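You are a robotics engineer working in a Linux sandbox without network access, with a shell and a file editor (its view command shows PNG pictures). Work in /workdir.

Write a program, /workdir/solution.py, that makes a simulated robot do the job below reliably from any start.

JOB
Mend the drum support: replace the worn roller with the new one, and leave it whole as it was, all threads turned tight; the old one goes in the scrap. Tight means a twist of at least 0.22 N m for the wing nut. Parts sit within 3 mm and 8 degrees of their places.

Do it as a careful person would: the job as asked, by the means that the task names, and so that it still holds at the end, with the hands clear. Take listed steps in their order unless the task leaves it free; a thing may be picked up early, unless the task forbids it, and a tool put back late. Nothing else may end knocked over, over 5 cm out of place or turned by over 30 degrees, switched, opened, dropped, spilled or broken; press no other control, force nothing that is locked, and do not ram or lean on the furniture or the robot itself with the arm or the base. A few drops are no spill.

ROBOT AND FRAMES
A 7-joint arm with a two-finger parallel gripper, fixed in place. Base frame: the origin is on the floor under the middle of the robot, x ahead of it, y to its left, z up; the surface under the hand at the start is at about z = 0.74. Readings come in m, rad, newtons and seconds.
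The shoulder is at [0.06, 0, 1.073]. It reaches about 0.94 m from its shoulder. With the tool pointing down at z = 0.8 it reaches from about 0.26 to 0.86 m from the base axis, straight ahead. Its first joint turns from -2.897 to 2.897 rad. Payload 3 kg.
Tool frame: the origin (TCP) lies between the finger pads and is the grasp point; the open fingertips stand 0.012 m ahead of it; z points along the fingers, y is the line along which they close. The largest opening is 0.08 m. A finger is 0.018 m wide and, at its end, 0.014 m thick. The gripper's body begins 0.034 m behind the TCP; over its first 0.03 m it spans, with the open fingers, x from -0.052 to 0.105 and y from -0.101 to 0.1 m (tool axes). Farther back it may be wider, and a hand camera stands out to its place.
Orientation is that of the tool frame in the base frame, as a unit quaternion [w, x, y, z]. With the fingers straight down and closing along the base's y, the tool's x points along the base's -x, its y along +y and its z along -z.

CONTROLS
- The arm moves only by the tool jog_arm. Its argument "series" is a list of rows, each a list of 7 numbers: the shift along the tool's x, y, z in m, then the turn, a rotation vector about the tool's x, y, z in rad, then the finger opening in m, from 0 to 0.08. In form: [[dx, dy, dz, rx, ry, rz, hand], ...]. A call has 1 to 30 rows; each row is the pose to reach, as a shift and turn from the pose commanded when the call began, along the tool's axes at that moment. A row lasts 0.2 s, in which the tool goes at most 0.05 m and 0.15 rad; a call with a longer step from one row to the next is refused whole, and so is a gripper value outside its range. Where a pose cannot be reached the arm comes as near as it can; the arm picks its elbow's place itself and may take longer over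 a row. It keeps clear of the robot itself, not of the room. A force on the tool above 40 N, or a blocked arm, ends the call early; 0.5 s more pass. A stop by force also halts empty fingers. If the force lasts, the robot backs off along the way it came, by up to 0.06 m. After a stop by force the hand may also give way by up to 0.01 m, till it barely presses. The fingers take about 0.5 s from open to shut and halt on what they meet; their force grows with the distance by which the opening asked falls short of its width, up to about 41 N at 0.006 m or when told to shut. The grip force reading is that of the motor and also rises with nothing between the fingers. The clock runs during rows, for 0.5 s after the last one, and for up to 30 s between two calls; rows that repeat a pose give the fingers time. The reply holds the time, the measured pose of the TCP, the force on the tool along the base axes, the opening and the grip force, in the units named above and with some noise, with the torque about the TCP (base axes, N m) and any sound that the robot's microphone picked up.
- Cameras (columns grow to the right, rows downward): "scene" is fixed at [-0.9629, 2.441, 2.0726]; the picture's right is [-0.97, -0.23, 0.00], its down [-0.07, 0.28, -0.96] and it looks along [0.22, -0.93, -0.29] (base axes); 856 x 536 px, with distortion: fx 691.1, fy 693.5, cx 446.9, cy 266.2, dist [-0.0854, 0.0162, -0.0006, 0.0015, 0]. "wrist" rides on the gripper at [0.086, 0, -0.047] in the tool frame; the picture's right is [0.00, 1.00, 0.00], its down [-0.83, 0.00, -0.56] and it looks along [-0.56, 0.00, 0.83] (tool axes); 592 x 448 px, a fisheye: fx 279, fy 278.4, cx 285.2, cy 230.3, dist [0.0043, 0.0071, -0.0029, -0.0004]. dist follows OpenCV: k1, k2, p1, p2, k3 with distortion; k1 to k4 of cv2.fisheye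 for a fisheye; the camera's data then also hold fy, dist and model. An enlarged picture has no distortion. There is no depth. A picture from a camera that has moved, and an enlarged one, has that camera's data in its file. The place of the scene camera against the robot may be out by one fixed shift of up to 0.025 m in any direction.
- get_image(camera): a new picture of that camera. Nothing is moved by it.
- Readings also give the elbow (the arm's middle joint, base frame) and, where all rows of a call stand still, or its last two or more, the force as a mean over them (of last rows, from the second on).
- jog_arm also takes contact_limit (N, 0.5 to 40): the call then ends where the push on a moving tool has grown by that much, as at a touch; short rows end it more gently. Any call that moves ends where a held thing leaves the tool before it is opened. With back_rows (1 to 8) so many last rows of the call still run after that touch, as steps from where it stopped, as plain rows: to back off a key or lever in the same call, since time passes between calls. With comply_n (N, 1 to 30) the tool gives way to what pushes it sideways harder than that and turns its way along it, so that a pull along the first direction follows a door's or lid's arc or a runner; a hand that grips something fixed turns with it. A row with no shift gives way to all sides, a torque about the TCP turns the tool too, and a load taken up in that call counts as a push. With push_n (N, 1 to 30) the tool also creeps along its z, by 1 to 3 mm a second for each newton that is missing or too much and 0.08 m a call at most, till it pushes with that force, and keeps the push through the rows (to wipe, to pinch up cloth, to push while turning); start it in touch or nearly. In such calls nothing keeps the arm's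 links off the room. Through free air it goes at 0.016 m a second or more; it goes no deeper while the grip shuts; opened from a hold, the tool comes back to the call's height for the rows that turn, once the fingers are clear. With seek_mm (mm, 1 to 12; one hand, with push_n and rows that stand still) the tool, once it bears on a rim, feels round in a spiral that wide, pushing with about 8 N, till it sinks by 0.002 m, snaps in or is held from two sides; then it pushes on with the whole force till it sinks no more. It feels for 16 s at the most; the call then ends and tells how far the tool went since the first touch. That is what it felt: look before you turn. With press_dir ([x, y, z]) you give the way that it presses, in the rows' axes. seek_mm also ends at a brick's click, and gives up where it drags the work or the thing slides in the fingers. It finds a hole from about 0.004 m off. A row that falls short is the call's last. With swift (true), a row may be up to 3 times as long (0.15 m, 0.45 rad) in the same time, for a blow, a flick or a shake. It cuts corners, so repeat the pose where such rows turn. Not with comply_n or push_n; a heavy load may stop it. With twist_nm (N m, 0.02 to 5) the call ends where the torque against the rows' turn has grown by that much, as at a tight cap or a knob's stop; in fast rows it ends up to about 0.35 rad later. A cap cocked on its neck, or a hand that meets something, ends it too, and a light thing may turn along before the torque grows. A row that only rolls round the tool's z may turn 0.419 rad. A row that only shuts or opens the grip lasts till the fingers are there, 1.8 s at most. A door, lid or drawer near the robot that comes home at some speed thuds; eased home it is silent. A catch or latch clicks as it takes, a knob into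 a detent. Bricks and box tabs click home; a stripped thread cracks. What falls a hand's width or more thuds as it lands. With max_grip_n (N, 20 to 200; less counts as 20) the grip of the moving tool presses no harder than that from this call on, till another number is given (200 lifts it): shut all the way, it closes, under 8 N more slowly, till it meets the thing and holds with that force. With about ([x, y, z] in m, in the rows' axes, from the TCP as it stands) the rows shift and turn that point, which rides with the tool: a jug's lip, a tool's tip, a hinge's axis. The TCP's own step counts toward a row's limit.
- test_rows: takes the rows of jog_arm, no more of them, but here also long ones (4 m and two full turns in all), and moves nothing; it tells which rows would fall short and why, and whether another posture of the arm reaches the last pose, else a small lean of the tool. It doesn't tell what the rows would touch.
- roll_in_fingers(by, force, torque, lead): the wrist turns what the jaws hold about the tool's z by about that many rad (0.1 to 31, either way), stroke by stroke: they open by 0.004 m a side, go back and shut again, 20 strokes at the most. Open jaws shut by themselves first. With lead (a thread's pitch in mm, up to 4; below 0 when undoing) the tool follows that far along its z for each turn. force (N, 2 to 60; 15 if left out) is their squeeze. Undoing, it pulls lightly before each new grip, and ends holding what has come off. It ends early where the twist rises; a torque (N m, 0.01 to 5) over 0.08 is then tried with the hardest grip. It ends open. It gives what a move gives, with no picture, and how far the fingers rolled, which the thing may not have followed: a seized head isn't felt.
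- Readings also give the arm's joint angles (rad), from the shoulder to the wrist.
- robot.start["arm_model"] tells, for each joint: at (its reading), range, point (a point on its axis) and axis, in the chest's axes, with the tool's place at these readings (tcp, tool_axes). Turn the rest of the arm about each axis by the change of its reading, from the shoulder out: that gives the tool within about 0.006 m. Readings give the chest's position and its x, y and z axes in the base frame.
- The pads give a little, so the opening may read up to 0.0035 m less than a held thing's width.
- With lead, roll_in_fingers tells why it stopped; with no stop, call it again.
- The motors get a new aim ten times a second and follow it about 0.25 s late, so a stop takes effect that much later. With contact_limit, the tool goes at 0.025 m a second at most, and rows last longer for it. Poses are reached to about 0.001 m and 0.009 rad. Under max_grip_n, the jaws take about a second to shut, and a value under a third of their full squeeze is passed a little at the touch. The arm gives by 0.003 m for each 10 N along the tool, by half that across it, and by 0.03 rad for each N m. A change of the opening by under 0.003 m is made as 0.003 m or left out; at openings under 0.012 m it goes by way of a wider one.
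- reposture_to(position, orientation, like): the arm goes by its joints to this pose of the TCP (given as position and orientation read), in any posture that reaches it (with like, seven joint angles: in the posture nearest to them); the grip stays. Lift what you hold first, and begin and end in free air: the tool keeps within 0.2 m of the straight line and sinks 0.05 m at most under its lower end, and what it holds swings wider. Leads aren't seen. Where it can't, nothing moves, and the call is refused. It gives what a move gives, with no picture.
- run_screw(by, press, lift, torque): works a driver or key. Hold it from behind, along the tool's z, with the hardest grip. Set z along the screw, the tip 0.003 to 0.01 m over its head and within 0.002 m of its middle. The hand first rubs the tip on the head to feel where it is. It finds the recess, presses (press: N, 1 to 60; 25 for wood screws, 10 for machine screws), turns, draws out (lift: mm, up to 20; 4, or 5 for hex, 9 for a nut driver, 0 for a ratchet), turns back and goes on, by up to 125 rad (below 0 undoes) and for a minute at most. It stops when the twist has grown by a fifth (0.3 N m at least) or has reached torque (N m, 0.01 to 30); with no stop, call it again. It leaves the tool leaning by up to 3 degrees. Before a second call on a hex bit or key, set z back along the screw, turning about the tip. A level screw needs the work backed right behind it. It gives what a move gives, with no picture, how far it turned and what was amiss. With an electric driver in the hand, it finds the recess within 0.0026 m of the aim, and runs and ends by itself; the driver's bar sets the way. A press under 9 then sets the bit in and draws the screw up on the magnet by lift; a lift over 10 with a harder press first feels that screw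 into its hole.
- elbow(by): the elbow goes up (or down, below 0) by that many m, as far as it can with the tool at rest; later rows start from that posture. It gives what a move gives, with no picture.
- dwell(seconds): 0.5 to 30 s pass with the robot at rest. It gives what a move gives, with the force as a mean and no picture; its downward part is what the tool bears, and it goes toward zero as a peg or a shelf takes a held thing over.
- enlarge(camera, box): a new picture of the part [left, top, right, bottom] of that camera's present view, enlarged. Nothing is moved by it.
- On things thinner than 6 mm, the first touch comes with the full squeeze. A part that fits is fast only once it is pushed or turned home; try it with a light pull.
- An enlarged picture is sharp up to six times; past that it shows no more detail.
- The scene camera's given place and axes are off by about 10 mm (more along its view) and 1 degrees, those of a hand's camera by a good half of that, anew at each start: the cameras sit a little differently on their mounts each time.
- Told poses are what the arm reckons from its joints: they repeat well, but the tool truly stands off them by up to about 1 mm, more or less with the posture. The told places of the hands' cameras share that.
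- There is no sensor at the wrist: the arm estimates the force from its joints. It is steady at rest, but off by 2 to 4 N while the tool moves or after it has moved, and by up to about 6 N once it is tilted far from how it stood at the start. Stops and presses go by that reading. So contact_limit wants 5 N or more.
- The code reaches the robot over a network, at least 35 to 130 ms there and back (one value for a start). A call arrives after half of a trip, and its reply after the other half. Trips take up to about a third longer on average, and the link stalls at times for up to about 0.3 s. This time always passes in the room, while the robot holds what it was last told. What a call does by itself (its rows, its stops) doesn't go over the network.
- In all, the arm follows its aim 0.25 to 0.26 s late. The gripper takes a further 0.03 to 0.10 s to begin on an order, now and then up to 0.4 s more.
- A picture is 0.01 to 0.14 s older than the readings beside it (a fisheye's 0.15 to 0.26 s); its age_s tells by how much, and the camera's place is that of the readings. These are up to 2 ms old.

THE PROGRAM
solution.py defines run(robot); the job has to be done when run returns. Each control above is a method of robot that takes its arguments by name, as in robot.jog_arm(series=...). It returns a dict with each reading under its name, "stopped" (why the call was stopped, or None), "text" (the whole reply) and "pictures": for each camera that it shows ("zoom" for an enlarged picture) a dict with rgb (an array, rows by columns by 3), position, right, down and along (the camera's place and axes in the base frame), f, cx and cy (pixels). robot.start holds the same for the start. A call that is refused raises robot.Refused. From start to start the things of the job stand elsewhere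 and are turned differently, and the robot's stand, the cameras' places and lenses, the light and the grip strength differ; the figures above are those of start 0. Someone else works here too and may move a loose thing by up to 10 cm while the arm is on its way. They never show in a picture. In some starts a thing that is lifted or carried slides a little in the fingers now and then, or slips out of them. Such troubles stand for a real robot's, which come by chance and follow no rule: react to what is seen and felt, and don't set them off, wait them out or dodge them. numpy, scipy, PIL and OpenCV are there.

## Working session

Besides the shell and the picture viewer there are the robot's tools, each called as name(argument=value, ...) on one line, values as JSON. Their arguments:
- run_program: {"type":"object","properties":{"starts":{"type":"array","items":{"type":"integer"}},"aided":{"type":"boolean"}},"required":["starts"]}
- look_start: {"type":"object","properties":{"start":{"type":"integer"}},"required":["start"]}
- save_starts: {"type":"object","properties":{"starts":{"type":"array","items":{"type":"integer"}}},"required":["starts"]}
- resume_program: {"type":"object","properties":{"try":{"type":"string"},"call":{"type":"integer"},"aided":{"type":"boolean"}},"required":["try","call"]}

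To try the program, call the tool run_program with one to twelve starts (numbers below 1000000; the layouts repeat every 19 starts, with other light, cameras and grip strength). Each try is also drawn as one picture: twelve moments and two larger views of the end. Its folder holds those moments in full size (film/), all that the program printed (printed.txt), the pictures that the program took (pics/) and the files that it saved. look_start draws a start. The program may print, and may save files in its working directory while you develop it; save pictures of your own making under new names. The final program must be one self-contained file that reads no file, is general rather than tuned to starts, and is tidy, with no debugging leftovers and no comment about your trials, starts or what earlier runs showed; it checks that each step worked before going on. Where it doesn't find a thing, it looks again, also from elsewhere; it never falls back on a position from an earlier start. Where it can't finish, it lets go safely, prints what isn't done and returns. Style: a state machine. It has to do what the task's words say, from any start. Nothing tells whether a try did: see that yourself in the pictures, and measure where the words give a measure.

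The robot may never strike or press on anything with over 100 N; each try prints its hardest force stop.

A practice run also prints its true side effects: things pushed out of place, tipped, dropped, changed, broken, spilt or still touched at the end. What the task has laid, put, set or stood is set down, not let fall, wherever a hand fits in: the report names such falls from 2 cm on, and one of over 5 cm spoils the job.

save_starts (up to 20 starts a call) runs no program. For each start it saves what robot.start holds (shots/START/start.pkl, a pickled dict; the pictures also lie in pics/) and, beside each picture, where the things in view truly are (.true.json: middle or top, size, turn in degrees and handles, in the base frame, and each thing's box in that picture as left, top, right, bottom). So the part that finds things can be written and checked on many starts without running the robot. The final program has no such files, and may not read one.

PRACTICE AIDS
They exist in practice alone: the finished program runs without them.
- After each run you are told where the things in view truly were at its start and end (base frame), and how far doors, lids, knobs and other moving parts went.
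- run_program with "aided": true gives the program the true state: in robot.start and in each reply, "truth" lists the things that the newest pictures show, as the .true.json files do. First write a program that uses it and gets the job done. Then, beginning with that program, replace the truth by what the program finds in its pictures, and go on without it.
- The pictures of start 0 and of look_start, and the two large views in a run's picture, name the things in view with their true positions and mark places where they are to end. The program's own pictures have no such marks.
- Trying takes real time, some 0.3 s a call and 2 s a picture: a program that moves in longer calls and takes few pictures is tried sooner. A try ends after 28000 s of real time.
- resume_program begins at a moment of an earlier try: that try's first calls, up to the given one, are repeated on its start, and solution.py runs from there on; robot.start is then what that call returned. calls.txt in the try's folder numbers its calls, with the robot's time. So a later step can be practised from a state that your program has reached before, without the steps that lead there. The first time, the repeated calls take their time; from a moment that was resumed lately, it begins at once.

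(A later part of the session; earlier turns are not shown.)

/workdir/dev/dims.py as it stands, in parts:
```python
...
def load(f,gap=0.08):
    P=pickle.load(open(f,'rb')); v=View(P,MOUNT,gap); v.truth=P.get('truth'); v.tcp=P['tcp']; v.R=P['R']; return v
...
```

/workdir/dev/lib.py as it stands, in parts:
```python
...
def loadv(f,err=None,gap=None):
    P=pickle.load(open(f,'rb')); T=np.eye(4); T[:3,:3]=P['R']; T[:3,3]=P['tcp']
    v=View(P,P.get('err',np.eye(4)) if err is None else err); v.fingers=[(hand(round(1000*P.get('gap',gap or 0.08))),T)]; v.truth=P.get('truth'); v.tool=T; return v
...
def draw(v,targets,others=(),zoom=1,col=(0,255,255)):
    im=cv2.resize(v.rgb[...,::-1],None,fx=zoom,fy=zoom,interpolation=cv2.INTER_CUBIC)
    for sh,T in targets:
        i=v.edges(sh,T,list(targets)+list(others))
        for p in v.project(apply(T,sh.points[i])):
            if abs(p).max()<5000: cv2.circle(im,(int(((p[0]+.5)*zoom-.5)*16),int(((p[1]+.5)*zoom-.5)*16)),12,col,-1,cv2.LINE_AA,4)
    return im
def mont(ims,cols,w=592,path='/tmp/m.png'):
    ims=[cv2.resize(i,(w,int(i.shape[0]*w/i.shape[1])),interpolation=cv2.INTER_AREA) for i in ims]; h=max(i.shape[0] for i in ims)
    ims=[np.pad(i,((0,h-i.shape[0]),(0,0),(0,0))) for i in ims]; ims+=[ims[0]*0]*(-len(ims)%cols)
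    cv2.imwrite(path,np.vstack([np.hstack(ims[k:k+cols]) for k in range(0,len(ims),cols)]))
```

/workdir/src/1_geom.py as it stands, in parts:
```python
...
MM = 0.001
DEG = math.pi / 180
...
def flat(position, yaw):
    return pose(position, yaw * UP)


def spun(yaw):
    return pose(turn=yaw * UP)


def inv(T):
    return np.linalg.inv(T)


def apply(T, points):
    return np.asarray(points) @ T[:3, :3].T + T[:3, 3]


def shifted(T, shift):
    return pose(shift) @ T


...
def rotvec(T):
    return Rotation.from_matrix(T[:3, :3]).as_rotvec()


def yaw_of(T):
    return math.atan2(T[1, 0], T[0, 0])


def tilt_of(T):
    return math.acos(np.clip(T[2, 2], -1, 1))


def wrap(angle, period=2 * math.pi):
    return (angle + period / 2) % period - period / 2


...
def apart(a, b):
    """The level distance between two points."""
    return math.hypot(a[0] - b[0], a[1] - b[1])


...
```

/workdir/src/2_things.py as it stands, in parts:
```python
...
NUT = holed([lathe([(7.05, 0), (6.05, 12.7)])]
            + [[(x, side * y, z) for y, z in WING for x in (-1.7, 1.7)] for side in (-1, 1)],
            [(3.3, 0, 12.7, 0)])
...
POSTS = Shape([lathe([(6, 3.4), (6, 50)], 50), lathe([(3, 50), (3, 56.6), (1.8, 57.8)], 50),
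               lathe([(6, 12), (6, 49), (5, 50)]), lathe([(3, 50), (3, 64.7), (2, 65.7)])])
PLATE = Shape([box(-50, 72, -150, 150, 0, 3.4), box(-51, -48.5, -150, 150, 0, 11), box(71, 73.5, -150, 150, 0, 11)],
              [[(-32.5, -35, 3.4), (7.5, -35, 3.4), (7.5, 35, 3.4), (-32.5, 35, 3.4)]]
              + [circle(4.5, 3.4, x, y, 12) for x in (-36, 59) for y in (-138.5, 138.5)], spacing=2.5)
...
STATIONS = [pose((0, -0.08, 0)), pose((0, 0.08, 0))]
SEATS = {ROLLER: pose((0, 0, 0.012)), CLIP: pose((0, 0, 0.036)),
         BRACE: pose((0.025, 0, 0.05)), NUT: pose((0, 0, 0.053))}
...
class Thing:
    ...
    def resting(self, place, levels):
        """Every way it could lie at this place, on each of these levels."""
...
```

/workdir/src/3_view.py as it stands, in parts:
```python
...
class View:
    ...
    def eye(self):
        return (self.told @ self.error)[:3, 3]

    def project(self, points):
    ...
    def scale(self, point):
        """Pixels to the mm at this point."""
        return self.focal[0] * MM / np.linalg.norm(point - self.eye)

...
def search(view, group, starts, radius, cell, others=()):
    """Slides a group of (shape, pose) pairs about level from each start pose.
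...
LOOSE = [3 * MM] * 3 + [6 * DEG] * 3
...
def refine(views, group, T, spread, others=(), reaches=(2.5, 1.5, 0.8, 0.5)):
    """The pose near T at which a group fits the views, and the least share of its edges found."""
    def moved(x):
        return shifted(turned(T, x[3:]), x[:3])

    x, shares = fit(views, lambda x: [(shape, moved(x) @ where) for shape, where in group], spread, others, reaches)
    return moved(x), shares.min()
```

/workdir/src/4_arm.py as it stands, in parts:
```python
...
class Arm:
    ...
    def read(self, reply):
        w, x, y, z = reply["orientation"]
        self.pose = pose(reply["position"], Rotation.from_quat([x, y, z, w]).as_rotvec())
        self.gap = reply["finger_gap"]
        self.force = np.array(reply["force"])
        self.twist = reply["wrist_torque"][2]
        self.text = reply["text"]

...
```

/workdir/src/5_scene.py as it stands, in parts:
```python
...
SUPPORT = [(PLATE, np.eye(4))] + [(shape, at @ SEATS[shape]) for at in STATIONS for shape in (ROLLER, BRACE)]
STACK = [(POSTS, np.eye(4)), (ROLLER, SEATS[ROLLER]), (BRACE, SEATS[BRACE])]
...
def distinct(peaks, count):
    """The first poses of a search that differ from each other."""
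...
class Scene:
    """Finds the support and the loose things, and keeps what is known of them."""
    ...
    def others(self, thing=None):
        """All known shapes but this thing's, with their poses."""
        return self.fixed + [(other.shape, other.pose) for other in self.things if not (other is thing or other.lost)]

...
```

run_program(starts=[13,19,22,25,26,27,29,30,33,34,35,36], aided=true)

```text
start 13: the program ran to its end; ended at 667 s after 458 calls; force stops 0; side effects: none; picture: runs/017_start13/film.png
truly, at the start (base frame, m): roller middle [0.516, 0.629, 0.764], turned -45.0 degrees; shaft brace middle [0.534, 0.647, 0.795], turned -45.0 degrees; roller middle [0.721, 0.396, 0.752], turned 51.0 degrees; shaft brace middle [0.647, 0.534, 0.795], turned -45.0 degrees; triangle clip middle [0.518, 0.631, 0.78], turned -45.0 degrees; wing nut middle [0.516, 0.629, 0.805], turned -45.0 degrees; triangle clip middle [0.631, 0.518, 0.78], turned -45.0 degrees; wing nut middle [0.629, 0.516, 0.805], turned -45.0 degrees; worn roller middle [0.629, 0.516, 0.764], turned -45.0 degrees; scrap top [0.375, 0.771, 0.744], turned -45.0 degrees
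truly, at the end (base frame, m): roller middle [0.516, 0.629, 0.764], turned -45.0 degrees; shaft brace middle [0.534, 0.647, 0.795], turned -45.0 degrees; roller middle [0.629, 0.516, 0.764], turned 66.0 degrees; shaft brace middle [0.647, 0.534, 0.795], turned -45.0 degrees; triangle clip middle [0.518, 0.631, 0.78], turned -45.0 degrees; wing nut middle [0.516, 0.629, 0.805], turned -45.0 degrees; worn roller middle [0.36, 0.755, 0.756], turned -45.0 degrees; scrap top [0.375, 0.771, 0.744], turned -45.0 degrees; scrap tray middle [0.375, 0.771, 0.754], turned -45.0 degrees; leaflet middle [0.72, 0.809, 0.873], turned -33.0 degrees
The new roller is fitted and made fast; the worn one is in the scrap tray.
calls 458 pics 65 t 667.0

start 19: the program ran to its end; ended at 684 s after 436 calls; force stops 0; side effects: none; picture: runs/017_start19/film.png
truly, at the start (base frame, m): roller middle [0.66, 0.08, 0.764], turned -90.0 degrees; shaft brace middle [0.685, 0.08, 0.795], turned -90.0 degrees; roller middle [0.525, -0.098, 0.752], turned -125.0 degrees; shaft brace middle [0.685, -0.08, 0.795], turned -90.0 degrees; triangle clip middle [0.663, 0.08, 0.78], turned -90.0 degrees; wing nut middle [0.66, 0.08, 0.805], turned -90.0 degrees; triangle clip middle [0.663, -0.08, 0.78], turned -90.0 degrees; wing nut middle [0.66, -0.08, 0.805], turned -90.0 degrees; worn roller middle [0.66, -0.08, 0.764], turned -90.0 degrees; scrap top [0.66, 0.28, 0.744], turned -90.0 degrees
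truly, at the end (base frame, m): roller middle [0.66, 0.08, 0.764], turned -90.0 degrees; shaft brace middle [0.685, 0.08, 0.795], turned -90.0 degrees; roller middle [0.66, -0.08, 0.764], turned -94.0 degrees; shaft brace middle [0.685, -0.08, 0.795], turned -90.0 degrees; triangle clip middle [0.663, 0.08, 0.78], turned -90.0 degrees; wing nut middle [0.66, 0.08, 0.805], turned -90.0 degrees; wing nut middle [0.66, -0.08, 0.805], turned 82.0 degrees; worn roller middle [0.66, 0.279, 0.756], turned -45.0 degrees; scrap top [0.66, 0.28, 0.744], turned -90.0 degrees; scrap tray middle [0.66, 0.28, 0.754], turned -90.0 degrees; leaflet middle [0.939, 0.037, 0.873], turned -101.0 degrees
The new roller is fitted and made fast; the worn one is in the scrap tray.
calls 436 pics 63 t 683.6

start 22: the program ran to its end; ended at 670 s after 450 calls; force stops 0; side effects: none; picture: runs/017_start22/film.png
truly, at the start (base frame, m): roller middle [0.41, 0.594, 0.764], turned -45.0 degrees; shaft brace middle [0.428, 0.612, 0.795], turned -45.0 degrees; roller middle [0.675, 0.437, 0.752], turned -168.0 degrees; shaft brace middle [0.541, 0.499, 0.795], turned -45.0 degrees; triangle clip middle [0.412, 0.596, 0.78], turned -45.0 degrees; wing nut middle [0.41, 0.594, 0.805], turned -45.0 degrees; triangle clip middle [0.525, 0.483, 0.78], turned -45.0 degrees; wing nut middle [0.523, 0.481, 0.805], turned -45.0 degrees; worn roller middle [0.523, 0.481, 0.764], turned -45.0 degrees; scrap top [0.269, 0.735, 0.744], turned -45.0 degrees
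truly, at the end (base frame, m): roller middle [0.41, 0.594, 0.764], turned -45.0 degrees; shaft brace middle [0.428, 0.612, 0.795], turned -45.0 degrees; roller middle [0.523, 0.481, 0.764], turned -153.0 degrees; shaft brace middle [0.541, 0.498, 0.795], turned -44.0 degrees; triangle clip middle [0.412, 0.596, 0.78], turned -45.0 degrees; wing nut middle [0.41, 0.594, 0.805], turned -45.0 degrees; worn roller middle [0.271, 0.736, 0.756], turned -1.0 degrees; scrap top [0.269, 0.736, 0.744], turned -45.0 degrees; scrap tray middle [0.269, 0.736, 0.754], turned -45.0 degrees; leaflet middle [0.614, 0.779, 0.873], turned -54.0 degrees
The new roller is fitted and made fast; the worn one is in the scrap tray.
calls 450 pics 63 t 670.4

start 25: the program ran to its end; ended at 633 s after 424 calls; force stops 0; side effects: none; picture: runs/017_start25/film.png
truly, at the start (base frame, m): roller middle [0.66, 0.13, 0.764], turned -90.0 degrees; shaft brace middle [0.685, 0.13, 0.795], turned -90.0 degrees; roller middle [0.494, -0.161, 0.752], turned -90.0 degrees; shaft brace middle [0.685, -0.03, 0.795], turned -90.0 degrees; triangle clip middle [0.663, 0.13, 0.78], turned -90.0 degrees; wing nut middle [0.66, 0.13, 0.805], turned -90.0 degrees; triangle clip middle [0.663, -0.03, 0.78], turned -90.0 degrees; wing nut middle [0.66, -0.03, 0.805], turned -90.0 degrees; worn roller middle [0.66, -0.03, 0.764], turned -90.0 degrees; scrap top [0.66, 0.33, 0.744], turned -90.0 degrees
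truly, at the end (base frame, m): roller middle [0.66, 0.13, 0.764], turned -90.0 degrees; shaft brace middle [0.685, 0.13, 0.795], turned -90.0 degrees; roller middle [0.66, -0.03, 0.764], turned -40.0 degrees; shaft brace middle [0.685, -0.03, 0.795], turned -90.0 degrees; triangle clip middle [0.663, 0.13, 0.78], turned -90.0 degrees; wing nut middle [0.66, 0.13, 0.805], turned -90.0 degrees; worn roller middle [0.659, 0.329, 0.756], turned -45.0 degrees; scrap top [0.661, 0.33, 0.744], turned -90.0 degrees; scrap tray middle [0.661, 0.33, 0.754], turned -90.0 degrees
The new roller is fitted and made fast; the worn one is in the scrap tray.
calls 424 pics 63 t 632.9

start 26: the program ran to its end; ended at 104 s after 66 calls; force stops 0; side effects: none; picture: runs/017_start26/film.png
truly, at the start (base frame, m): roller middle [0.66, 0.13, 0.764], turned -90.0 degrees; shaft brace middle [0.685, 0.13, 0.795], turned -90.0 degrees; roller middle [0.74, -0.193, 0.752], turned -155.0 degrees; shaft brace middle [0.685, -0.03, 0.795], turned -90.0 degrees; triangle clip middle [0.663, 0.13, 0.78], turned -90.0 degrees; wing nut middle [0.66, 0.13, 0.805], turned -90.0 degrees; triangle clip middle [0.663, -0.03, 0.78], turned -90.0 degrees; wing nut middle [0.66, -0.03, 0.805], turned -90.0 degrees; worn roller middle [0.66, -0.03, 0.764], turned -90.0 degrees; scrap top [0.66, 0.33, 0.744], turned -90.0 degrees; leaflet middle [0.93, 0.007, 0.873], turned -86.0 degrees; scrap tray middle [0.66, 0.33, 0.754], turned -90.0 degrees
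truly, at the end (base frame, m): roller middle [0.66, 0.13, 0.764], turned -90.0 degrees; shaft brace middle [0.685, 0.13, 0.795], turned -90.0 degrees; roller middle [0.74, -0.193, 0.752], turned -155.0 degrees; shaft brace middle [0.685, -0.03, 0.795], turned -90.0 degrees; triangle clip middle [0.663, 0.13, 0.78], turned -90.0 degrees; wing nut middle [0.66, 0.13, 0.805], turned -90.0 degrees; triangle clip middle [0.663, -0.03, 0.78], turned -90.0 degrees; wing nut middle [0.66, -0.03, 0.805], turned -90.0 degrees; worn roller middle [0.66, -0.03, 0.764], turned -90.0 degrees; leaflet middle [0.93, 0.007, 0.873], turned -86.0 degrees; scrap tray middle [0.66, 0.33, 0.754], turned -90.0 degrees
Stopped, as the drum support with its worn roller cannot be found. Not done: taking off the wing nut; taking off the brace; taking off the clip; scrapping the worn roller; fitting the new roller; fitting the clip; fitting the brace; fitting the wing nut; scrapping the worn roller
calls 66 pics 23 t 104.3

start 27: the program ran to its end; ended at 690 s after 467 calls; force stops 0; side effects: none; picture: runs/017_start27/film.png
truly, at the start (base frame, m): roller middle [0.516, 0.559, 0.764], turned -45.0 degrees; shaft brace middle [0.534, 0.576, 0.795], turned -45.0 degrees; roller middle [0.539, 0.311, 0.752], turned 24.0 degrees; shaft brace middle [0.647, 0.463, 0.795], turned -45.0 degrees; triangle clip middle [0.518, 0.561, 0.78], turned -45.0 degrees; wing nut middle [0.516, 0.559, 0.805], turned -45.0 degrees; triangle clip middle [0.631, 0.447, 0.78], turned -45.0 degrees; wing nut middle [0.629, 0.446, 0.805], turned -45.0 degrees; worn roller middle [0.629, 0.446, 0.764], turned -45.0 degrees; scrap top [0.375, 0.7, 0.744], turned -45.0 degrees
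truly, at the end (base frame, m): roller middle [0.516, 0.559, 0.764], turned -45.0 degrees; shaft brace middle [0.534, 0.576, 0.795], turned -45.0 degrees; roller middle [0.629, 0.445, 0.764], turned -6.0 degrees; shaft brace middle [0.647, 0.462, 0.795], turned -46.0 degrees; triangle clip middle [0.518, 0.561, 0.78], turned -45.0 degrees; wing nut middle [0.516, 0.559, 0.805], turned -45.0 degrees; worn roller middle [0.374, 0.698, 0.756], turned -44.0 degrees; scrap top [0.375, 0.7, 0.744], turned -45.0 degrees; scrap tray middle [0.375, 0.7, 0.754], turned -45.0 degrees; leaflet middle [0.774, 0.723, 0.873], turned -49.0 degrees
The new roller is fitted and made fast; the worn one is in the scrap tray.
calls 467 pics 64 t 689.7

start 29: the program ran to its end; ended at 663 s after 432 calls; force stops 0; side effects: none; picture: runs/017_start29/film.png
truly, at the start (base frame, m): roller middle [0.66, -0.02, 0.764], turned -90.0 degrees; shaft brace middle [0.685, -0.02, 0.795], turned -90.0 degrees; roller middle [0.467, -0.205, 0.752], turned 132.0 degrees; shaft brace middle [0.685, -0.18, 0.795], turned -90.0 degrees; triangle clip middle [0.663, -0.02, 0.78], turned -90.0 degrees; wing nut middle [0.66, -0.02, 0.805], turned -90.0 degrees; triangle clip middle [0.663, -0.18, 0.78], turned -90.0 degrees; wing nut middle [0.66, -0.18, 0.805], turned -90.0 degrees; worn roller middle [0.66, -0.18, 0.764], turned -90.0 degrees; scrap top [0.66, 0.18, 0.744], turned -90.0 degrees
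truly, at the end (base frame, m): roller middle [0.66, -0.02, 0.764], turned -90.0 degrees; shaft brace middle [0.685, -0.02, 0.795], turned -90.0 degrees; roller middle [0.66, -0.18, 0.764], turned 176.0 degrees; shaft brace middle [0.685, -0.18, 0.795], turned -90.0 degrees; triangle clip middle [0.663, -0.02, 0.78], turned -90.0 degrees; wing nut middle [0.66, -0.02, 0.805], turned -90.0 degrees; triangle clip middle [0.663, -0.18, 0.78], turned -90.0 degrees; wing nut middle [0.66, -0.18, 0.805], turned 72.0 degrees; worn roller middle [0.657, 0.18, 0.756], turned -77.0 degrees; scrap top [0.66, 0.18, 0.744], turned -90.0 degrees; scrap tray middle [0.66, 0.18, 0.754], turned -90.0 degrees; leaflet middle [0.951, -0.083, 0.873], turned -106.0 degrees
The new roller is fitted and made fast; the worn one is in the scrap tray.
calls 432 pics 64 t 663.2

start 30: the program ran to its end; ended at 683 s after 449 calls; force stops 0; side effects: none; picture: runs/017_start30/film.png
truly, at the start (base frame, m): roller middle [0.375, 0.629, 0.764], turned -45.0 degrees; shaft brace middle [0.392, 0.647, 0.795], turned -45.0 degrees; roller middle [0.591, 0.421, 0.752], turned 172.0 degrees; shaft brace middle [0.505, 0.534, 0.795], turned -45.0 degrees; triangle clip middle [0.376, 0.631, 0.78], turned -45.0 degrees; wing nut middle [0.375, 0.629, 0.805], turned -45.0 degrees; triangle clip middle [0.49, 0.518, 0.78], turned -45.0 degrees; wing nut middle [0.488, 0.516, 0.805], turned -45.0 degrees; worn roller middle [0.488, 0.516, 0.764], turned -45.0 degrees; scrap top [0.233, 0.771, 0.744], turned -45.0 degrees
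truly, at the end (base frame, m): roller middle [0.375, 0.629, 0.764], turned -45.0 degrees; shaft brace middle [0.392, 0.647, 0.795], turned -45.0 degrees; roller middle [0.488, 0.516, 0.764], turned 174.0 degrees; triangle clip middle [0.376, 0.631, 0.78], turned -45.0 degrees; wing nut middle [0.375, 0.629, 0.805], turned -45.0 degrees; worn roller middle [0.234, 0.769, 0.756], turned 0.0 degrees; scrap top [0.233, 0.771, 0.744], turned -45.0 degrees; scrap tray middle [0.233, 0.771, 0.754], turned -45.0 degrees; leaflet middle [0.575, 0.745, 0.873], turned -39.0 degrees
The new roller is fitted and made fast; the worn one is in the scrap tray.
calls 449 pics 63 t 683.3

start 33: the program ran to its end; ended at 678 s after 445 calls; force stops 0; side effects: none; picture: runs/017_start33/film.png
truly, at the start (base frame, m): roller middle [0.516, 0.559, 0.764], turned -45.0 degrees; shaft brace middle [0.534, 0.576, 0.795], turned -45.0 degrees; roller middle [0.374, 0.444, 0.752], turned -37.0 degrees; shaft brace middle [0.647, 0.463, 0.795], turned -45.0 degrees; triangle clip middle [0.518, 0.561, 0.78], turned -45.0 degrees; wing nut middle [0.516, 0.559, 0.805], turned -45.0 degrees; triangle clip middle [0.631, 0.447, 0.78], turned -45.0 degrees; wing nut middle [0.629, 0.446, 0.805], turned -45.0 degrees; worn roller middle [0.629, 0.446, 0.764], turned -45.0 degrees; scrap top [0.375, 0.7, 0.744], turned -45.0 degrees
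truly, at the end (base frame, m): roller middle [0.516, 0.559, 0.764], turned -45.0 degrees; shaft brace middle [0.534, 0.576, 0.795], turned -45.0 degrees; roller middle [0.629, 0.446, 0.764], turned 143.0 degrees; shaft brace middle [0.647, 0.463, 0.795], turned -45.0 degrees; triangle clip middle [0.518, 0.561, 0.78], turned -45.0 degrees; wing nut middle [0.516, 0.559, 0.805], turned -45.0 degrees; triangle clip middle [0.631, 0.447, 0.78], turned -45.0 degrees; wing nut middle [0.629, 0.446, 0.805], turned 129.0 degrees; worn roller middle [0.373, 0.698, 0.756], turned -45.0 degrees; scrap top [0.375, 0.701, 0.744], turned -45.0 degrees; scrap tray middle [0.375, 0.701, 0.754], turned -45.0 degrees; leaflet middle [0.755, 0.646, 0.873], turned -44.0 degrees
brace: it is not where it was
The new roller is fitted and made fast; the worn one is in the scrap tray.
calls 445 pics 68 t 677.5

start 34: the program ran to its end; ended at 685 s after 440 calls; force stops 0; side effects: none; picture: runs/017_start34/film.png
truly, at the start (base frame, m): roller middle [0.552, 0.594, 0.764], turned -45.0 degrees; shaft brace middle [0.569, 0.612, 0.795], turned -45.0 degrees; roller middle [0.497, 0.414, 0.752], turned -56.0 degrees; shaft brace middle [0.682, 0.499, 0.795], turned -45.0 degrees; triangle clip middle [0.553, 0.596, 0.78], turned -45.0 degrees; wing nut middle [0.552, 0.594, 0.805], turned -45.0 degrees; triangle clip middle [0.666, 0.483, 0.78], turned -45.0 degrees; wing nut middle [0.665, 0.481, 0.805], turned -45.0 degrees; worn roller middle [0.665, 0.481, 0.764], turned -45.0 degrees; scrap top [0.41, 0.735, 0.744], turned -45.0 degrees
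truly, at the end (base frame, m): roller middle [0.552, 0.594, 0.764], turned -45.0 degrees; shaft brace middle [0.569, 0.612, 0.795], turned -45.0 degrees; roller middle [0.664, 0.481, 0.764], turned 141.0 degrees; shaft brace middle [0.682, 0.498, 0.795], turned -45.0 degrees; triangle clip middle [0.553, 0.596, 0.78], turned -45.0 degrees; wing nut middle [0.552, 0.594, 0.805], turned -45.0 degrees; worn roller middle [0.409, 0.735, 0.756], turned 3.0 degrees; scrap top [0.41, 0.736, 0.744], turned -45.0 degrees; scrap tray middle [0.41, 0.736, 0.754], turned -45.0 degrees
The new roller is fitted and made fast; the worn one is in the scrap tray.
calls 440 pics 63 t 685.1

start 35: the program ran to its end; ended at 88 s after 52 calls; force stops 0; side effects: none; picture: runs/017_start35/film.png
truly, at the start (base frame, m): roller middle [0.71, -0.02, 0.764], turned -90.0 degrees; shaft brace middle [0.735, -0.02, 0.795], turned -90.0 degrees; roller middle [0.564, -0.307, 0.752], turned -97.0 degrees; shaft brace middle [0.735, -0.18, 0.795], turned -90.0 degrees; triangle clip middle [0.713, -0.02, 0.78], turned -90.0 degrees; wing nut middle [0.71, -0.02, 0.805], turned -90.0 degrees; triangle clip middle [0.713, -0.18, 0.78], turned -90.0 degrees; wing nut middle [0.71, -0.18, 0.805], turned -90.0 degrees; worn roller middle [0.71, -0.18, 0.764], turned -90.0 degrees; scrap top [0.71, 0.18, 0.744], turned -90.0 degrees
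truly, at the end (base frame, m): roller middle [0.71, -0.02, 0.764], turned -90.0 degrees; shaft brace middle [0.735, -0.02, 0.795], turned -90.0 degrees; roller middle [0.564, -0.307, 0.752], turned -97.0 degrees; shaft brace middle [0.735, -0.18, 0.795], turned -90.0 degrees; triangle clip middle [0.713, -0.02, 0.78], turned -90.0 degrees; wing nut middle [0.71, -0.02, 0.805], turned -90.0 degrees; triangle clip middle [0.713, -0.18, 0.78], turned -90.0 degrees; wing nut middle [0.71, -0.18, 0.805], turned -90.0 degrees; worn roller middle [0.71, -0.18, 0.764], turned -90.0 degrees; scrap top [0.71, 0.18, 0.744], turned -90.0 degrees; scrap tray middle [0.71, 0.18, 0.754], turned -90.0 degrees; leaflet middle [0.949, -0.031, 0.873], turned -73.0 degrees
Stopped, as the drum support with its worn roller cannot be found. Not done: taking off the wing nut; taking off the brace; taking off the clip; scrapping the worn roller; fitting the new roller; fitting the clip; fitting the brace; fitting the wing nut; scrapping the worn roller
calls 52 pics 17 t 87.9

start 36: the program ran to its end; ended at 305 s after 198 calls; force stops 0; side effects: none; picture: runs/017_start36/film.png
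truly, at the start (base frame, m): roller middle [0.66, 0.13, 0.764], turned -90.0 degrees; shaft brace middle [0.685, 0.13, 0.795], turned -90.0 degrees; roller middle [0.536, -0.084, 0.752], turned 44.0 degrees; shaft brace middle [0.685, -0.03, 0.795], turned -90.0 degrees; triangle clip middle [0.663, 0.13, 0.78], turned -90.0 degrees; wing nut middle [0.66, 0.13, 0.805], turned -90.0 degrees; triangle clip middle [0.663, -0.03, 0.78], turned -90.0 degrees; wing nut middle [0.66, -0.03, 0.805], turned -90.0 degrees; worn roller middle [0.66, -0.03, 0.764], turned -90.0 degrees; scrap top [0.66, 0.33, 0.744], turned -90.0 degrees
truly, at the end (base frame, m): roller middle [0.66, 0.13, 0.764], turned -90.0 degrees; shaft brace middle [0.685, 0.13, 0.795], turned -90.0 degrees; roller middle [0.536, -0.084, 0.752], turned 44.0 degrees; shaft brace middle [0.685, -0.03, 0.795], turned -90.0 degrees; triangle clip middle [0.663, 0.13, 0.78], turned -90.0 degrees; wing nut middle [0.66, 0.13, 0.805], turned -90.0 degrees; worn roller middle [0.66, -0.03, 0.764], turned -90.0 degrees; scrap top [0.66, 0.33, 0.744], turned -90.0 degrees; leaflet middle [0.884, 0.13, 0.873], turned -96.0 degrees; scrap tray middle [0.66, 0.33, 0.754], turned -90.0 degrees; drum belt carton middle [1.0, 0.52, 0.785], turned -87.0 degrees
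wing nut: it has slipped out of the fingers
Stopped, as the wing nut cannot be found. Not done: taking off the wing nut; taking off the brace; taking off the clip; scrapping the worn roller; fitting the new roller; fitting the clip; fitting the brace; fitting the wing nut; scrapping the worn roller
calls 198 pics 42 t 305.3
```

```bash
cd /workdir; for s in 26 35; do echo == $s; grep -v "pic " runs/017_start$s/trace.txt | cut -c1-220 | head -24; done; echo; awk '/^lift/{n++} n>=1' runs/017_start36/trace.txt | cut -c1-230 | head -40
```

```text
== 26
survey_wing call 0 t0 p[ 0.5258 -0.0139  1.0035] gap0.0799 push0.0
      q [(0.53+0.06j)]
measure_wing call 5 t8.3 p[0.6184 0.0496 1.0736] gap0.0799 push1.4
  station False [ 0.6692 -0.0325  0.74  ] 1.16 cam [0. 0. 0.] [0. 0. 0.] [[0.66, -0.03, 0.764]]
      q [0.75, 0.29, 0.25, 0.25, 0.32, 0.28, 0.33, 0.56, 0.25, 0.26, 0.25, 0.22, 0.36, 0.26, 0.21, 0.37, 0.31, 0.26]
survey_wing call 21 t31.1 p[ 0.6855 -0.0088  0.8538] gap0.0799 push1.8
      q [(0.5+0.03j), (0.39+0.09j)]
measure_wing call 47 t77.6 p[0.6326 0.1022 1.0731] gap0.0799 push0.8
  station False [ 0.663 -0.029  0.74 ] -3.94 cam [0. 0. 0.] [0. 0. 0.] [[0.66, -0.03, 0.764]]
      q [0.72, 0.27, 0.22, 0.73, 0.26, 0.16, 0.35, 0.28, 0.24, 0.31, 0.23, 0.2, 0.35, 0.3, 0.16, 0.37, 0.3, 0.28]
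survey_wing call 64 t101.1 p[ 0.6796 -0.0061  0.8533] gap0.0799 push1.0
== 35
survey_wing call 0 t0 p[ 0.4763 -0.0974  1.0947] gap0.0799 push0.0
      q [(0.61+0.07j), (0.61+0.08j)]
      q [(0.54+0.1j)]
measure_wing call 15 t24.6 p[ 0.6385 -0.1097  1.0772] gap0.0799 push-1.9
  station False [ 0.7078 -0.1886  0.74  ] -1.03 cam [0. 0. 0.] [0. 0. 0.] [[0.71, -0.18, 0.764]]
      q [0.74, 0.26, 0.26, 0.35, 0.22, 0.27, 0.33, 0.32, 0.24, 0.29, 0.24, 0.28, 0.32, 0.24, 0.26, 0.42, 0.34, 0.23]
survey_wing call 32 t50.8 p[ 0.73   -0.1641  0.8568] gap0.0799 push-2.4
      q [(0.56+0.06j)]

lift_wing call 121 t185.9 p[ 0.6599 -0.0302  0.8189] gap0.0118 push0.0
park_wing call 122 t188.0 p[ 0.6599 -0.0298  0.8388] gap0.0118 push-0.3
      #123 {} p[0.6267, -0.148, 0.8303] F[-0.4, -2.2, -3.2] T0.07 gap0.0 stopped in row 8: the held thing left the tool; th [] 
MISHAP it has slipped out of the fingers
check_wing call 124 t191.0 p[ 0.6267 -0.1479  0.8299] gap0.0329 push1.1
      pic 18 call 128
    match 0.12 ['wing nut [ 0.5527 -0.074   0.7496] yaw48 tilt92.9 err[-88.3  32.    3.6] dyaw-24.3 ttilt93']
      q [(0.84-0.03j), 0.55, 0.54, 0.53, 0.52, 0.48]
      pic 19 call 131
    match 0.015 []
      q [0.0, 0.0, 0.0]
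  confirm ('NONE', array([ 0.563, -0.069,  0.75 ]))
      pic 20 call 134
    match 0.45 []
      q [0.43, 0.41, 0.4, 0.38, 0.38, 0.34]
      pic 21 call 136
    match 0.12 ['wing nut [ 0.6116 -0.0546  0.7505] yaw0 tilt3.2 err[-29.4  51.4   4.5] dyaw-71.9 ttilt93']
      q [0.55, (0.55+0.02j), 0.53, 0.52, 0.49, 0.49]
      pic 22 call 139
    match 0.015 []
      q [0.4, 0.5, 0.49, 0.34, 0.29]
  confirm ('NONE', array([ 0.612, -0.055,  0.739]))
      pic 23 call 142
    match 0.12 []
      q [0.33, 0.32, 0.28, 0.27, 0.27, 0.26]
      pic 24 call 145
    match 0.12 ['wing nut [ 0.5145 -0.0792  0.7515] yaw-25 tilt80.3 err[-126.5   26.8    5.5] dyaw83.5 ttilt93']
      q [(0.77-0.03j), 0.53, 0.46, 0.43, 0.43, 0.39]
      pic 25 call 148
    match 0.015 ['wing nut [ 0.5176 -0.0792  0.7524] yaw-23 tilt76.0 err[-123.4   26.8    6.4] dyaw84.5 ttilt93']
      q [0.0, (0.77+0.02j), 0.0]
      pic 26 call 151
      pic 27 call 154
  confirm ('NONE', array([ 0.504, -0.075,  0.75 ]))
      q [0.0, 0.07]
      pic 28 call 157
    match 0.12 ['wing nut [ 0.6575 -0.0105  0.7501] yaw-174 tilt90.1 err[16.5 95.5  4.1] dyaw-66.5 ttilt93', 'wing nut [ 0.6658 -0.0089  0.7495] yaw82 tilt93.2 err[24.8 97.1  3.5] dyaw9.6 ttilt93']
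      q [(0.8+0.03j), (0.6+0.02j), (0.58+0.02j), (0.57-0.03j), (0.57-0.04j), (0.56+0.01j)]
      pic 29 call 160
    match 0.015 []
```

```bash
cd /workdir && python3 - <<'E'
exec(open('dev/lib.py').read())
ims=[]
for s in (26,35):
    for f in sorted(glob.glob(f'runs/017_start{s}/*.pkl'))[:4]:
        ims.append(pickle.load(open(f,'rb'))['rgb'][...,::-1])
mont(ims,4,400)
E
```

```text
(no output)
```

View /tmp/m.png

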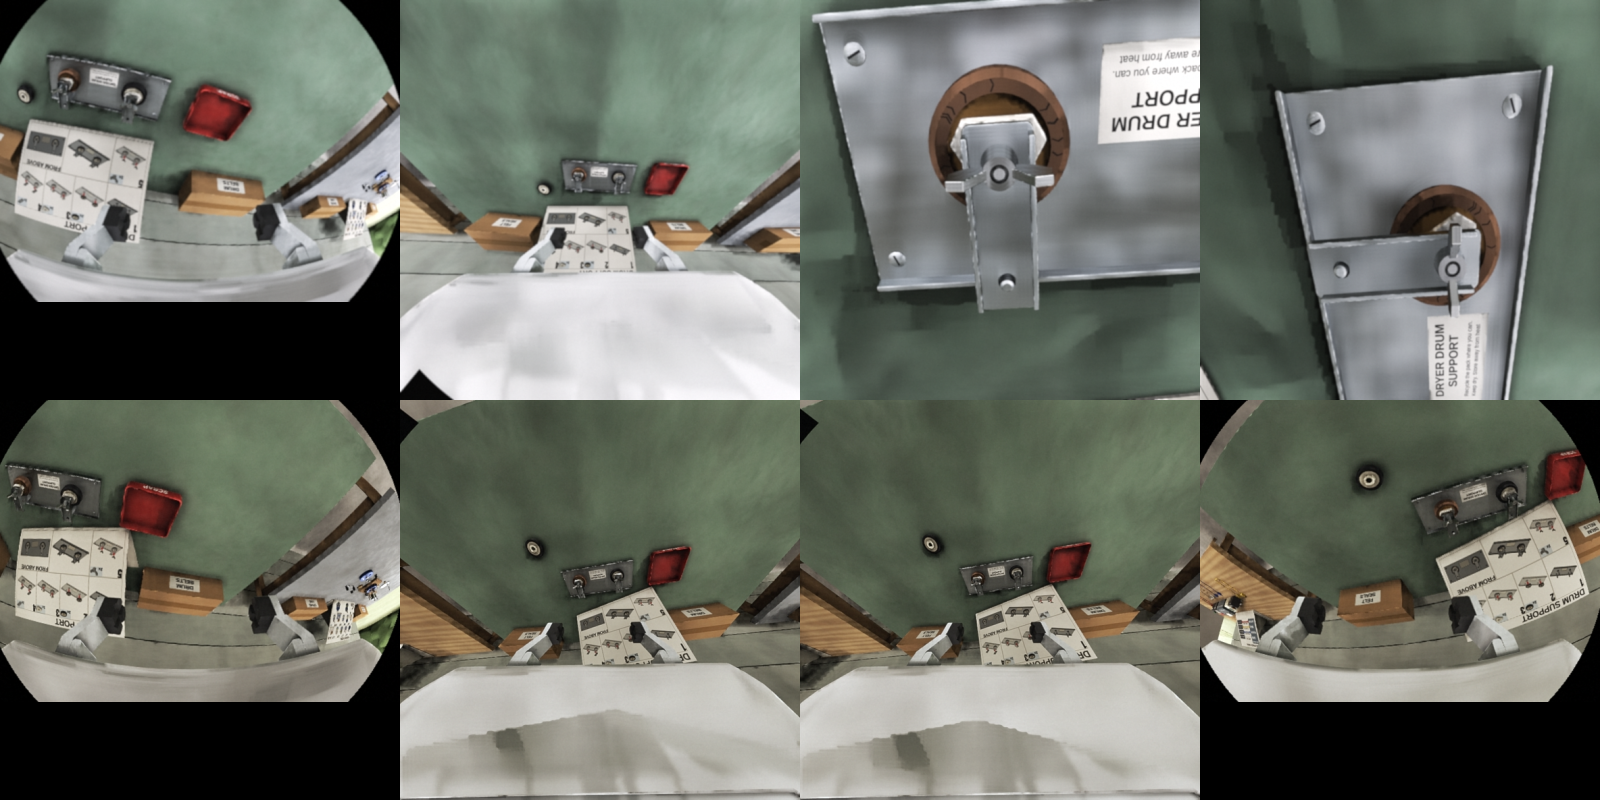

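```bash
cd /workdir && grep -h "  station" runs/01[4-7]*/trace.txt | grep True | sed 's/.*cam//' | cut -c1-50 | tr '\n' ' '; python3 - <<'E'
exec(open('dev/lib.py').read())
for s,r in ((26,range(2,8)),(35,range(5,11))):
    fs=sorted(glob.glob(f'runs/017_start{s}/*.pkl'))
    for k in r:
        v=loadv(fs[k]); 
        st=flat((0.66,-0.03,.74) if s==26 else (.71,-.18,.74),0)
        pk=search(v,STACK,[st],0.05,MM)
        T,q=refine([v],STACK,pk[0][1],LOOSE,(),(4,2.5,1.5,.8))
        print(s,fs[k][-22:],round(pk[0][0],2),((pk[0][1]-st)[:3,3]*1000).round(1),round(q,2),((T-st)[:3,3]*1000).round(1),(rotvec(T)/DEG).round(1))
ims=[]
fs=sorted(glob.glob('runs/017_start36/*.pkl'))
for k in (17,19,20):
    ims.append(pickle.load(open(fs[k],'rb'))['rgb'][...,::-1])
mont(ims,3,560)
E
```

```text
 [-6.4  0.   0.8] [-0.52  0.35  0.23] [[0.61, -0.0  [-0.5 -1.7 -0.5] [ 0.45 -0.02  0.34] [[0.66, -0.1  [-1.5 -2.6  9.2] [-0.05 -0.64 -0.2 ] [[0.559, 0.4  [3.9 2.1 7.8] [ 0.33 -0.01 -0.22] [[0.629, 0.516,  [-6.3 -2.5  2.7] [ 0.18 -0.27  0.13] [[0.61, -0.1  [ 3.5 -2.8 -1.7] [-0.01 -0.07 -0.24] [[0.61, -0.1  [5.  9.2 3. ] [-0.31  0.03  0.06] [[0.594, 0.41,   [3.7 1.6 8. ] [ 0.3   0.05 -0.36] [[0.629, 0.516,  [-0.5  1.9  5.2] [-1.09  0.74  0.  ] [[0.66, -0.0  [1.6 1.3 3.1] [0.67 0.1  0.07] [[0.523, 0.481, 0.  [ 3.5  1.2 13.3] [-0.2   0.42 -0.04] [[0.66, -0.0  [0.6 4.4 6.5] [ 0.12 -0.81  0.46] [[0.629, 0.446,  [ 2.2  2.1 -0.5] [-0.18 -0.24  0.69] [[0.66, -0.1  [ 1.8 -1.6 -7.9] [-0.21 -0.51 -0.08] [[0.488, 0.5  [-0.2  0.7 -5.2] [0.11 0.26 0.28] [[0.629, 0.446,  [ 1.5  0.3 -3.9] [0.01 0.14 0.05] [[0.665, 0.481,  [2.1 1.8 4.9] [0.54 0.38 0.09] [[0.66, -0.03, 0.7 26 6/003_measure_wing.pkl 0.21 [ 5. -2.  0.] 0.75 [  6.   -2.7 -13.2] [-0.3 -0.1  0.8]
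26 6/004_measure_wing.pkl 0.21 [6. 2. 0.] 0.71 [  3.9   5.7 -13.2] [ 0.1 -0.8  0.6]
26 6/005_measure_wing.pkl 0.16 [-2. -8.  0.] 0.36 [-1.5 -6.6 -4.5] [-2.7  1.2  2.7]
26 6/006_measure_wing.pkl 0.16 [-7. -1.  0.] 0.26 [-1.1 -1.2 -8.1] [-0.3 -1.3  0.3]
26 6/007_measure_wing.pkl 0.21 [-4. -3.  0.] 0.44 [-6.4 -4.3 -8.8] [0.1 3.8 0. ]
26 6/008_measure_wing.pkl 0.18 [-4.  8.  0.] 0.35 [-4.9  7.6 -3.1] [ 3.8  2.  -1.2]
35 5/006_measure_wing.pkl 0.12 [-1. -5.  0.] 0.75 [  0.9  -7.  -19.2] [-0.6  0.6  0.4]
35 5/007_measure_wing.pkl 0.14 [ 9. -1.  0.] 0.63 [  6.6   1.4 -18.6] [-0.4 -0.8  0.3]
35 5/008_measure_wing.pkl 0.11 [  3. -19.   0.] 0.34 [  5.6 -21.9  -3.4] [-6.9 -2.5 -2.1]
35 5/009_measure_wing.pkl 0.11 [-15.   2.   0.] 0.23 [-10.9   1.8  -5.6] [ 2.2  1.6 -2.7]
35 5/010_measure_wing.pkl 0.15 [-10.   2.   0.] 0.32 [-15.1  -0.6  -5.7] [-1.5  8.4 -2. ]
35 5/011_measure_wing.pkl 0.15 [-5. 14.  0.] 0.38 [-7.9 11.6 -4.1] [ 2.9  2.2 -1.2]
```

View /tmp/m.png

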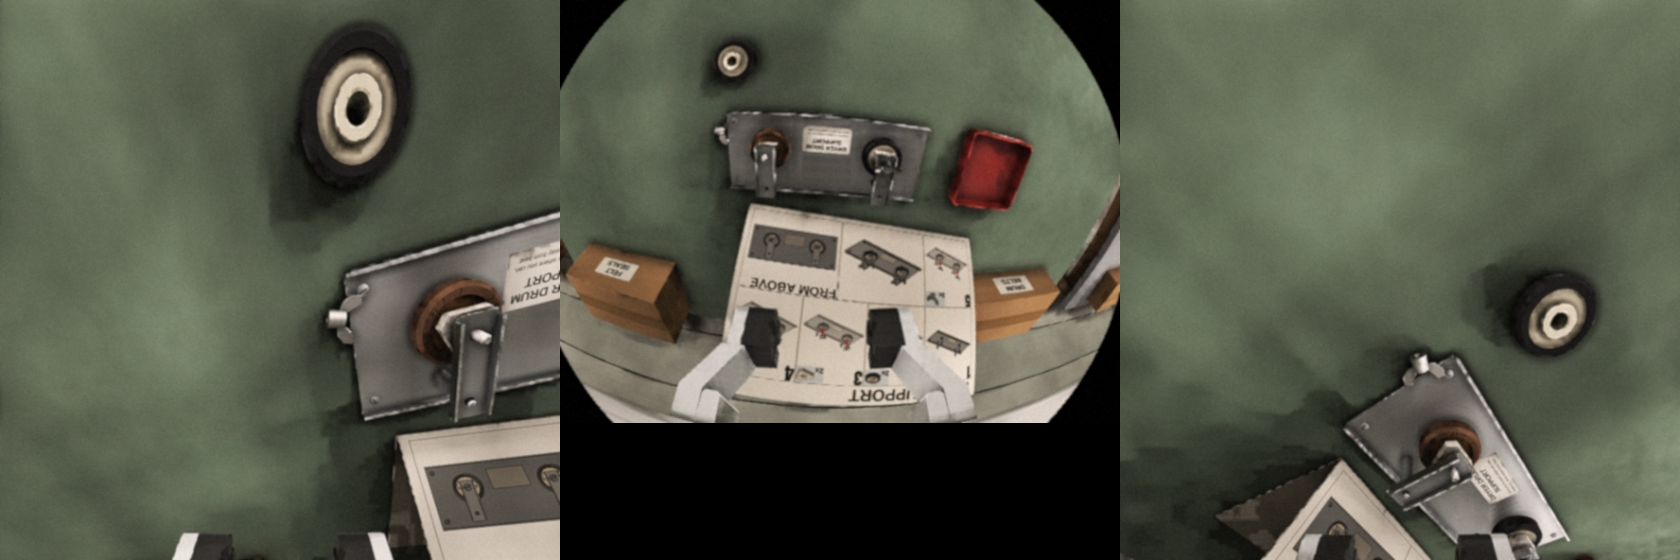

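```bash
cd /workdir && cat >> dev/lib.py <<'E'
class _Cam: pass
def mkscene(st,on=('worn','clip','brace')):
    sc=Scene(_Cam()); sc.station=st; sc.plate=st@inv(STATIONS[0]); sound=sc.plate@STATIONS[1]
    sc.fixed=[(PLATE,sc.plate),(POSTS,st),(POSTS,sound)]+[(s,sound@T) for s,T in SEATS.items()]
    for n in on: p=getattr(sc,n); p.pose,p.lost=st@SEATS[p.shape],False
    return sc
E
python3 - <<'E'
exec(open('dev/lib.py').read())
fs=sorted(glob.glob('runs/017_start36/*.pkl'))
v=loadv(fs[17]); print(v.rgb.shape,v.eye,[t for t in v.truth if t['name']=='wing nut'])
sc=mkscene(flat((.6603,-.03,.74),0)); nut=sc.nut
place=np.array([.6267,-.148,.74])
t=time.time(); pk=search(v,nut.alone,nut.resting(place,[.742]),.12,1.2*MM); print(time.time()-t,len(pk))
D=distinct(pk,60); c=np.array([.641,-.106,.746])
for k,T in enumerate(D):
    if apart(apply(T,NUT.middle),c)<.012: 
        R,q=refine([v],nut.alone,T,LOOSE,sc.others(nut),(2.5,2,1.2,.6)); print(k,[round(s,3) for s,U in pk if U is T],apply(T,NUT.middle).round(3),round(tilt_of(T)/DEG),round(q,2),apply(R,NUT.middle).round(4),round(tilt_of(R)/DEG))
print([round(s,3) for s,_ in pk[:100:10]])
near=[(s,T) for s,T in pk if apart(apply(T,NUT.middle),c)<.006][:3]
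ims=[]
for s,T in near:
    R,q=refine([v],nut.alone,T,LOOSE,sc.others(nut),(2.5,2,1.2,.6)); print(s,q,v.scale(c))
    im=draw(v,[(NUT,R)],sc.others(nut),4); p=(v.project(c)*4).astype(int); ims.append(im[p[1]-200:p[1]+200,p[0]-200:p[0]+200])
mont(ims,3,400)
E
```

```text
(592, 592, 3) [ 0.58253684 -0.13444549  0.97656634] [{'name': 'wing nut', 'centre': [0.66, 0.13, 0.805], 'size': [0.036, 0.014, 0.024], 'yaw': -90.0, 'tilt': 0, 'foot_top_z': [0.793, 0.817]}, {'name': 'wing nut', 'centre': [0.641, -0.106, 0.746], 'size': [0.036, 0.014, 0.024], 'yaw': -18.0, 'tilt': 93, 'foot_top_z': [0.739, 0.754]}]
0.5063130855560303 649
10 [np.float32(0.234)] [ 0.64  -0.107  0.748] 100 0.53 [ 0.6404 -0.1065  0.749 ] 94
34 [np.float32(0.193)] [ 0.636 -0.098  0.748] 100 0.41 [ 0.6372 -0.0976  0.7444] 105
45 [np.float32(0.184)] [ 0.645 -0.111  0.748] 100 0.24 [ 0.6457 -0.111   0.7495] 96
49 [np.float32(0.181)] [ 0.634 -0.111  0.748] 100 0.29 [ 0.6342 -0.1086  0.7468] 98
[np.float32(0.3), np.float32(0.262), np.float32(0.234), np.float32(0.223), np.float32(0.212), np.float32(0.204), np.float32(0.196), np.float32(0.192), np.float32(0.185), np.float32(0.181)]
0.23407473 0.5346938775510204 1.2447936999540197
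0.14996247 0.532520325203252 1.2447936999540197
0.14286235 0.5306122448979592 1.2447936999540197
```

View /tmp/m.png

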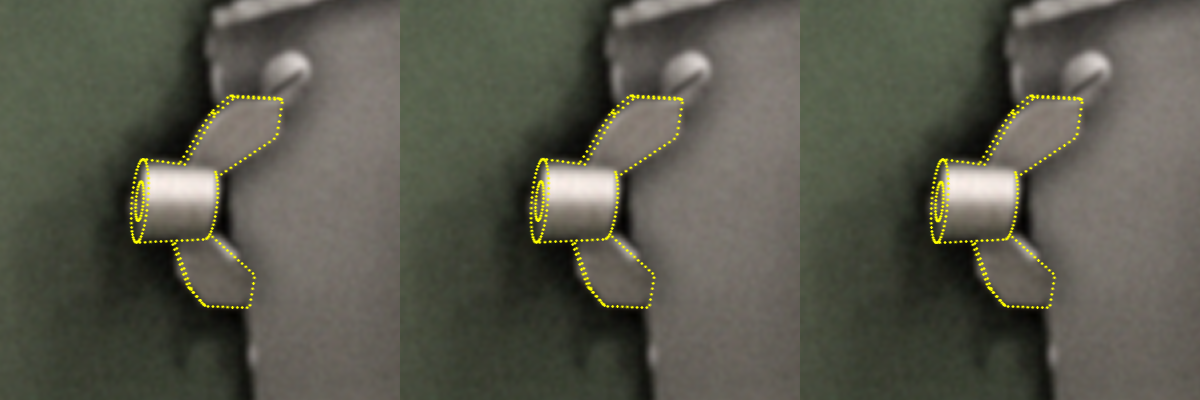

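```bash
cd /workdir && python3 - <<'E'
exec(open('dev/lib.py').read())
turns=[spun(y*DEG) for y in range(0,360,3)]
for d in sorted(glob.glob('runs/01[57]_*')):
    fs=sorted(glob.glob(d+'/*.pkl')); out=d[5:]
    tr=open(d+'/trace.txt').read(); m=re.search(r'station \w+ \[([^\]]*)\] (\S+).*\[\[(.*?)\]\]',tr)
    w=eval(m.group(3)); yaw=45*round(float(m.group(2))/45)*DEG; pl=flat((w[0],w[1],.74),yaw)@inv(STATIONS[0])
    for f in [fs[0],fs[1]]+[f for f in fs if 'next_step' in f][:1]:
        v=loadv(f,np.eye(4)); first=f==fs[0]
        pk=search(v,SUPPORT,[shifted(T,pl[:3,3]+(.02,.01,0)) for T in turns],.3 if first else .2,.005 if first else .003)
        good=[s for s,T in pk if apart(T[:3,3],pl[:3,3])<.03 and abs(wrap(yaw_of(T)-yaw))<.15]; bad=[s for s,T in pk if apart(T[:3,3],pl[:3,3])>.04 or abs(wrap(yaw_of(T)-yaw))>.3]
        out+=' | %.2f %.2f'%(max(good,default=0),max(bad,default=0))
    print(out)
E
```

```text
015_start1 | 0.22 0.16 | 0.29 0.20 | 0.31 0.17
015_start12 | 0.23 0.15 | 0.31 0.18 | 0.26 0.16
015_start13 | 0.24 0.19 | 0.33 0.22 | 0.29 0.16
015_start4 | 0.18 0.14 | 0.26 0.19 | 0.29 0.15
015_start5 | 0.16 0.15 | 0.30 0.21 | 0.30 0.16
015_start9 | 0.22 0.17 | 0.32 0.23 | 0.33 0.19
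017_start13 | 0.24 0.19 | 0.32 0.21 | 0.29 0.18
017_start19 | 0.21 0.15 | 0.33 0.22 | 0.30 0.17
017_start22 | 0.24 0.18 | 0.29 0.21 | 0.27 0.17
017_start25 | 0.24 0.17 | 0.30 0.20 | 0.28 0.15
017_start26 | 0.25 0.19 | 0.27 0.22
017_start27 | 0.24 0.16 | 0.30 0.21 | 0.32 0.18
017_start29 | 0.18 0.17 | 0.32 0.23 | 0.31 0.18
017_start30 | 0.21 0.16 | 0.29 0.20 | 0.29 0.16
017_start33 | 0.23 0.14 | 0.31 0.21 | 0.30 0.17
017_start34 | 0.19 0.16 | 0.31 0.21 | 0.31 0.17
017_start35 | 0.20 0.13 | 0.26 0.22
017_start36 | 0.20 0.15 | 0.30 0.21 | 0.28 0.15
```

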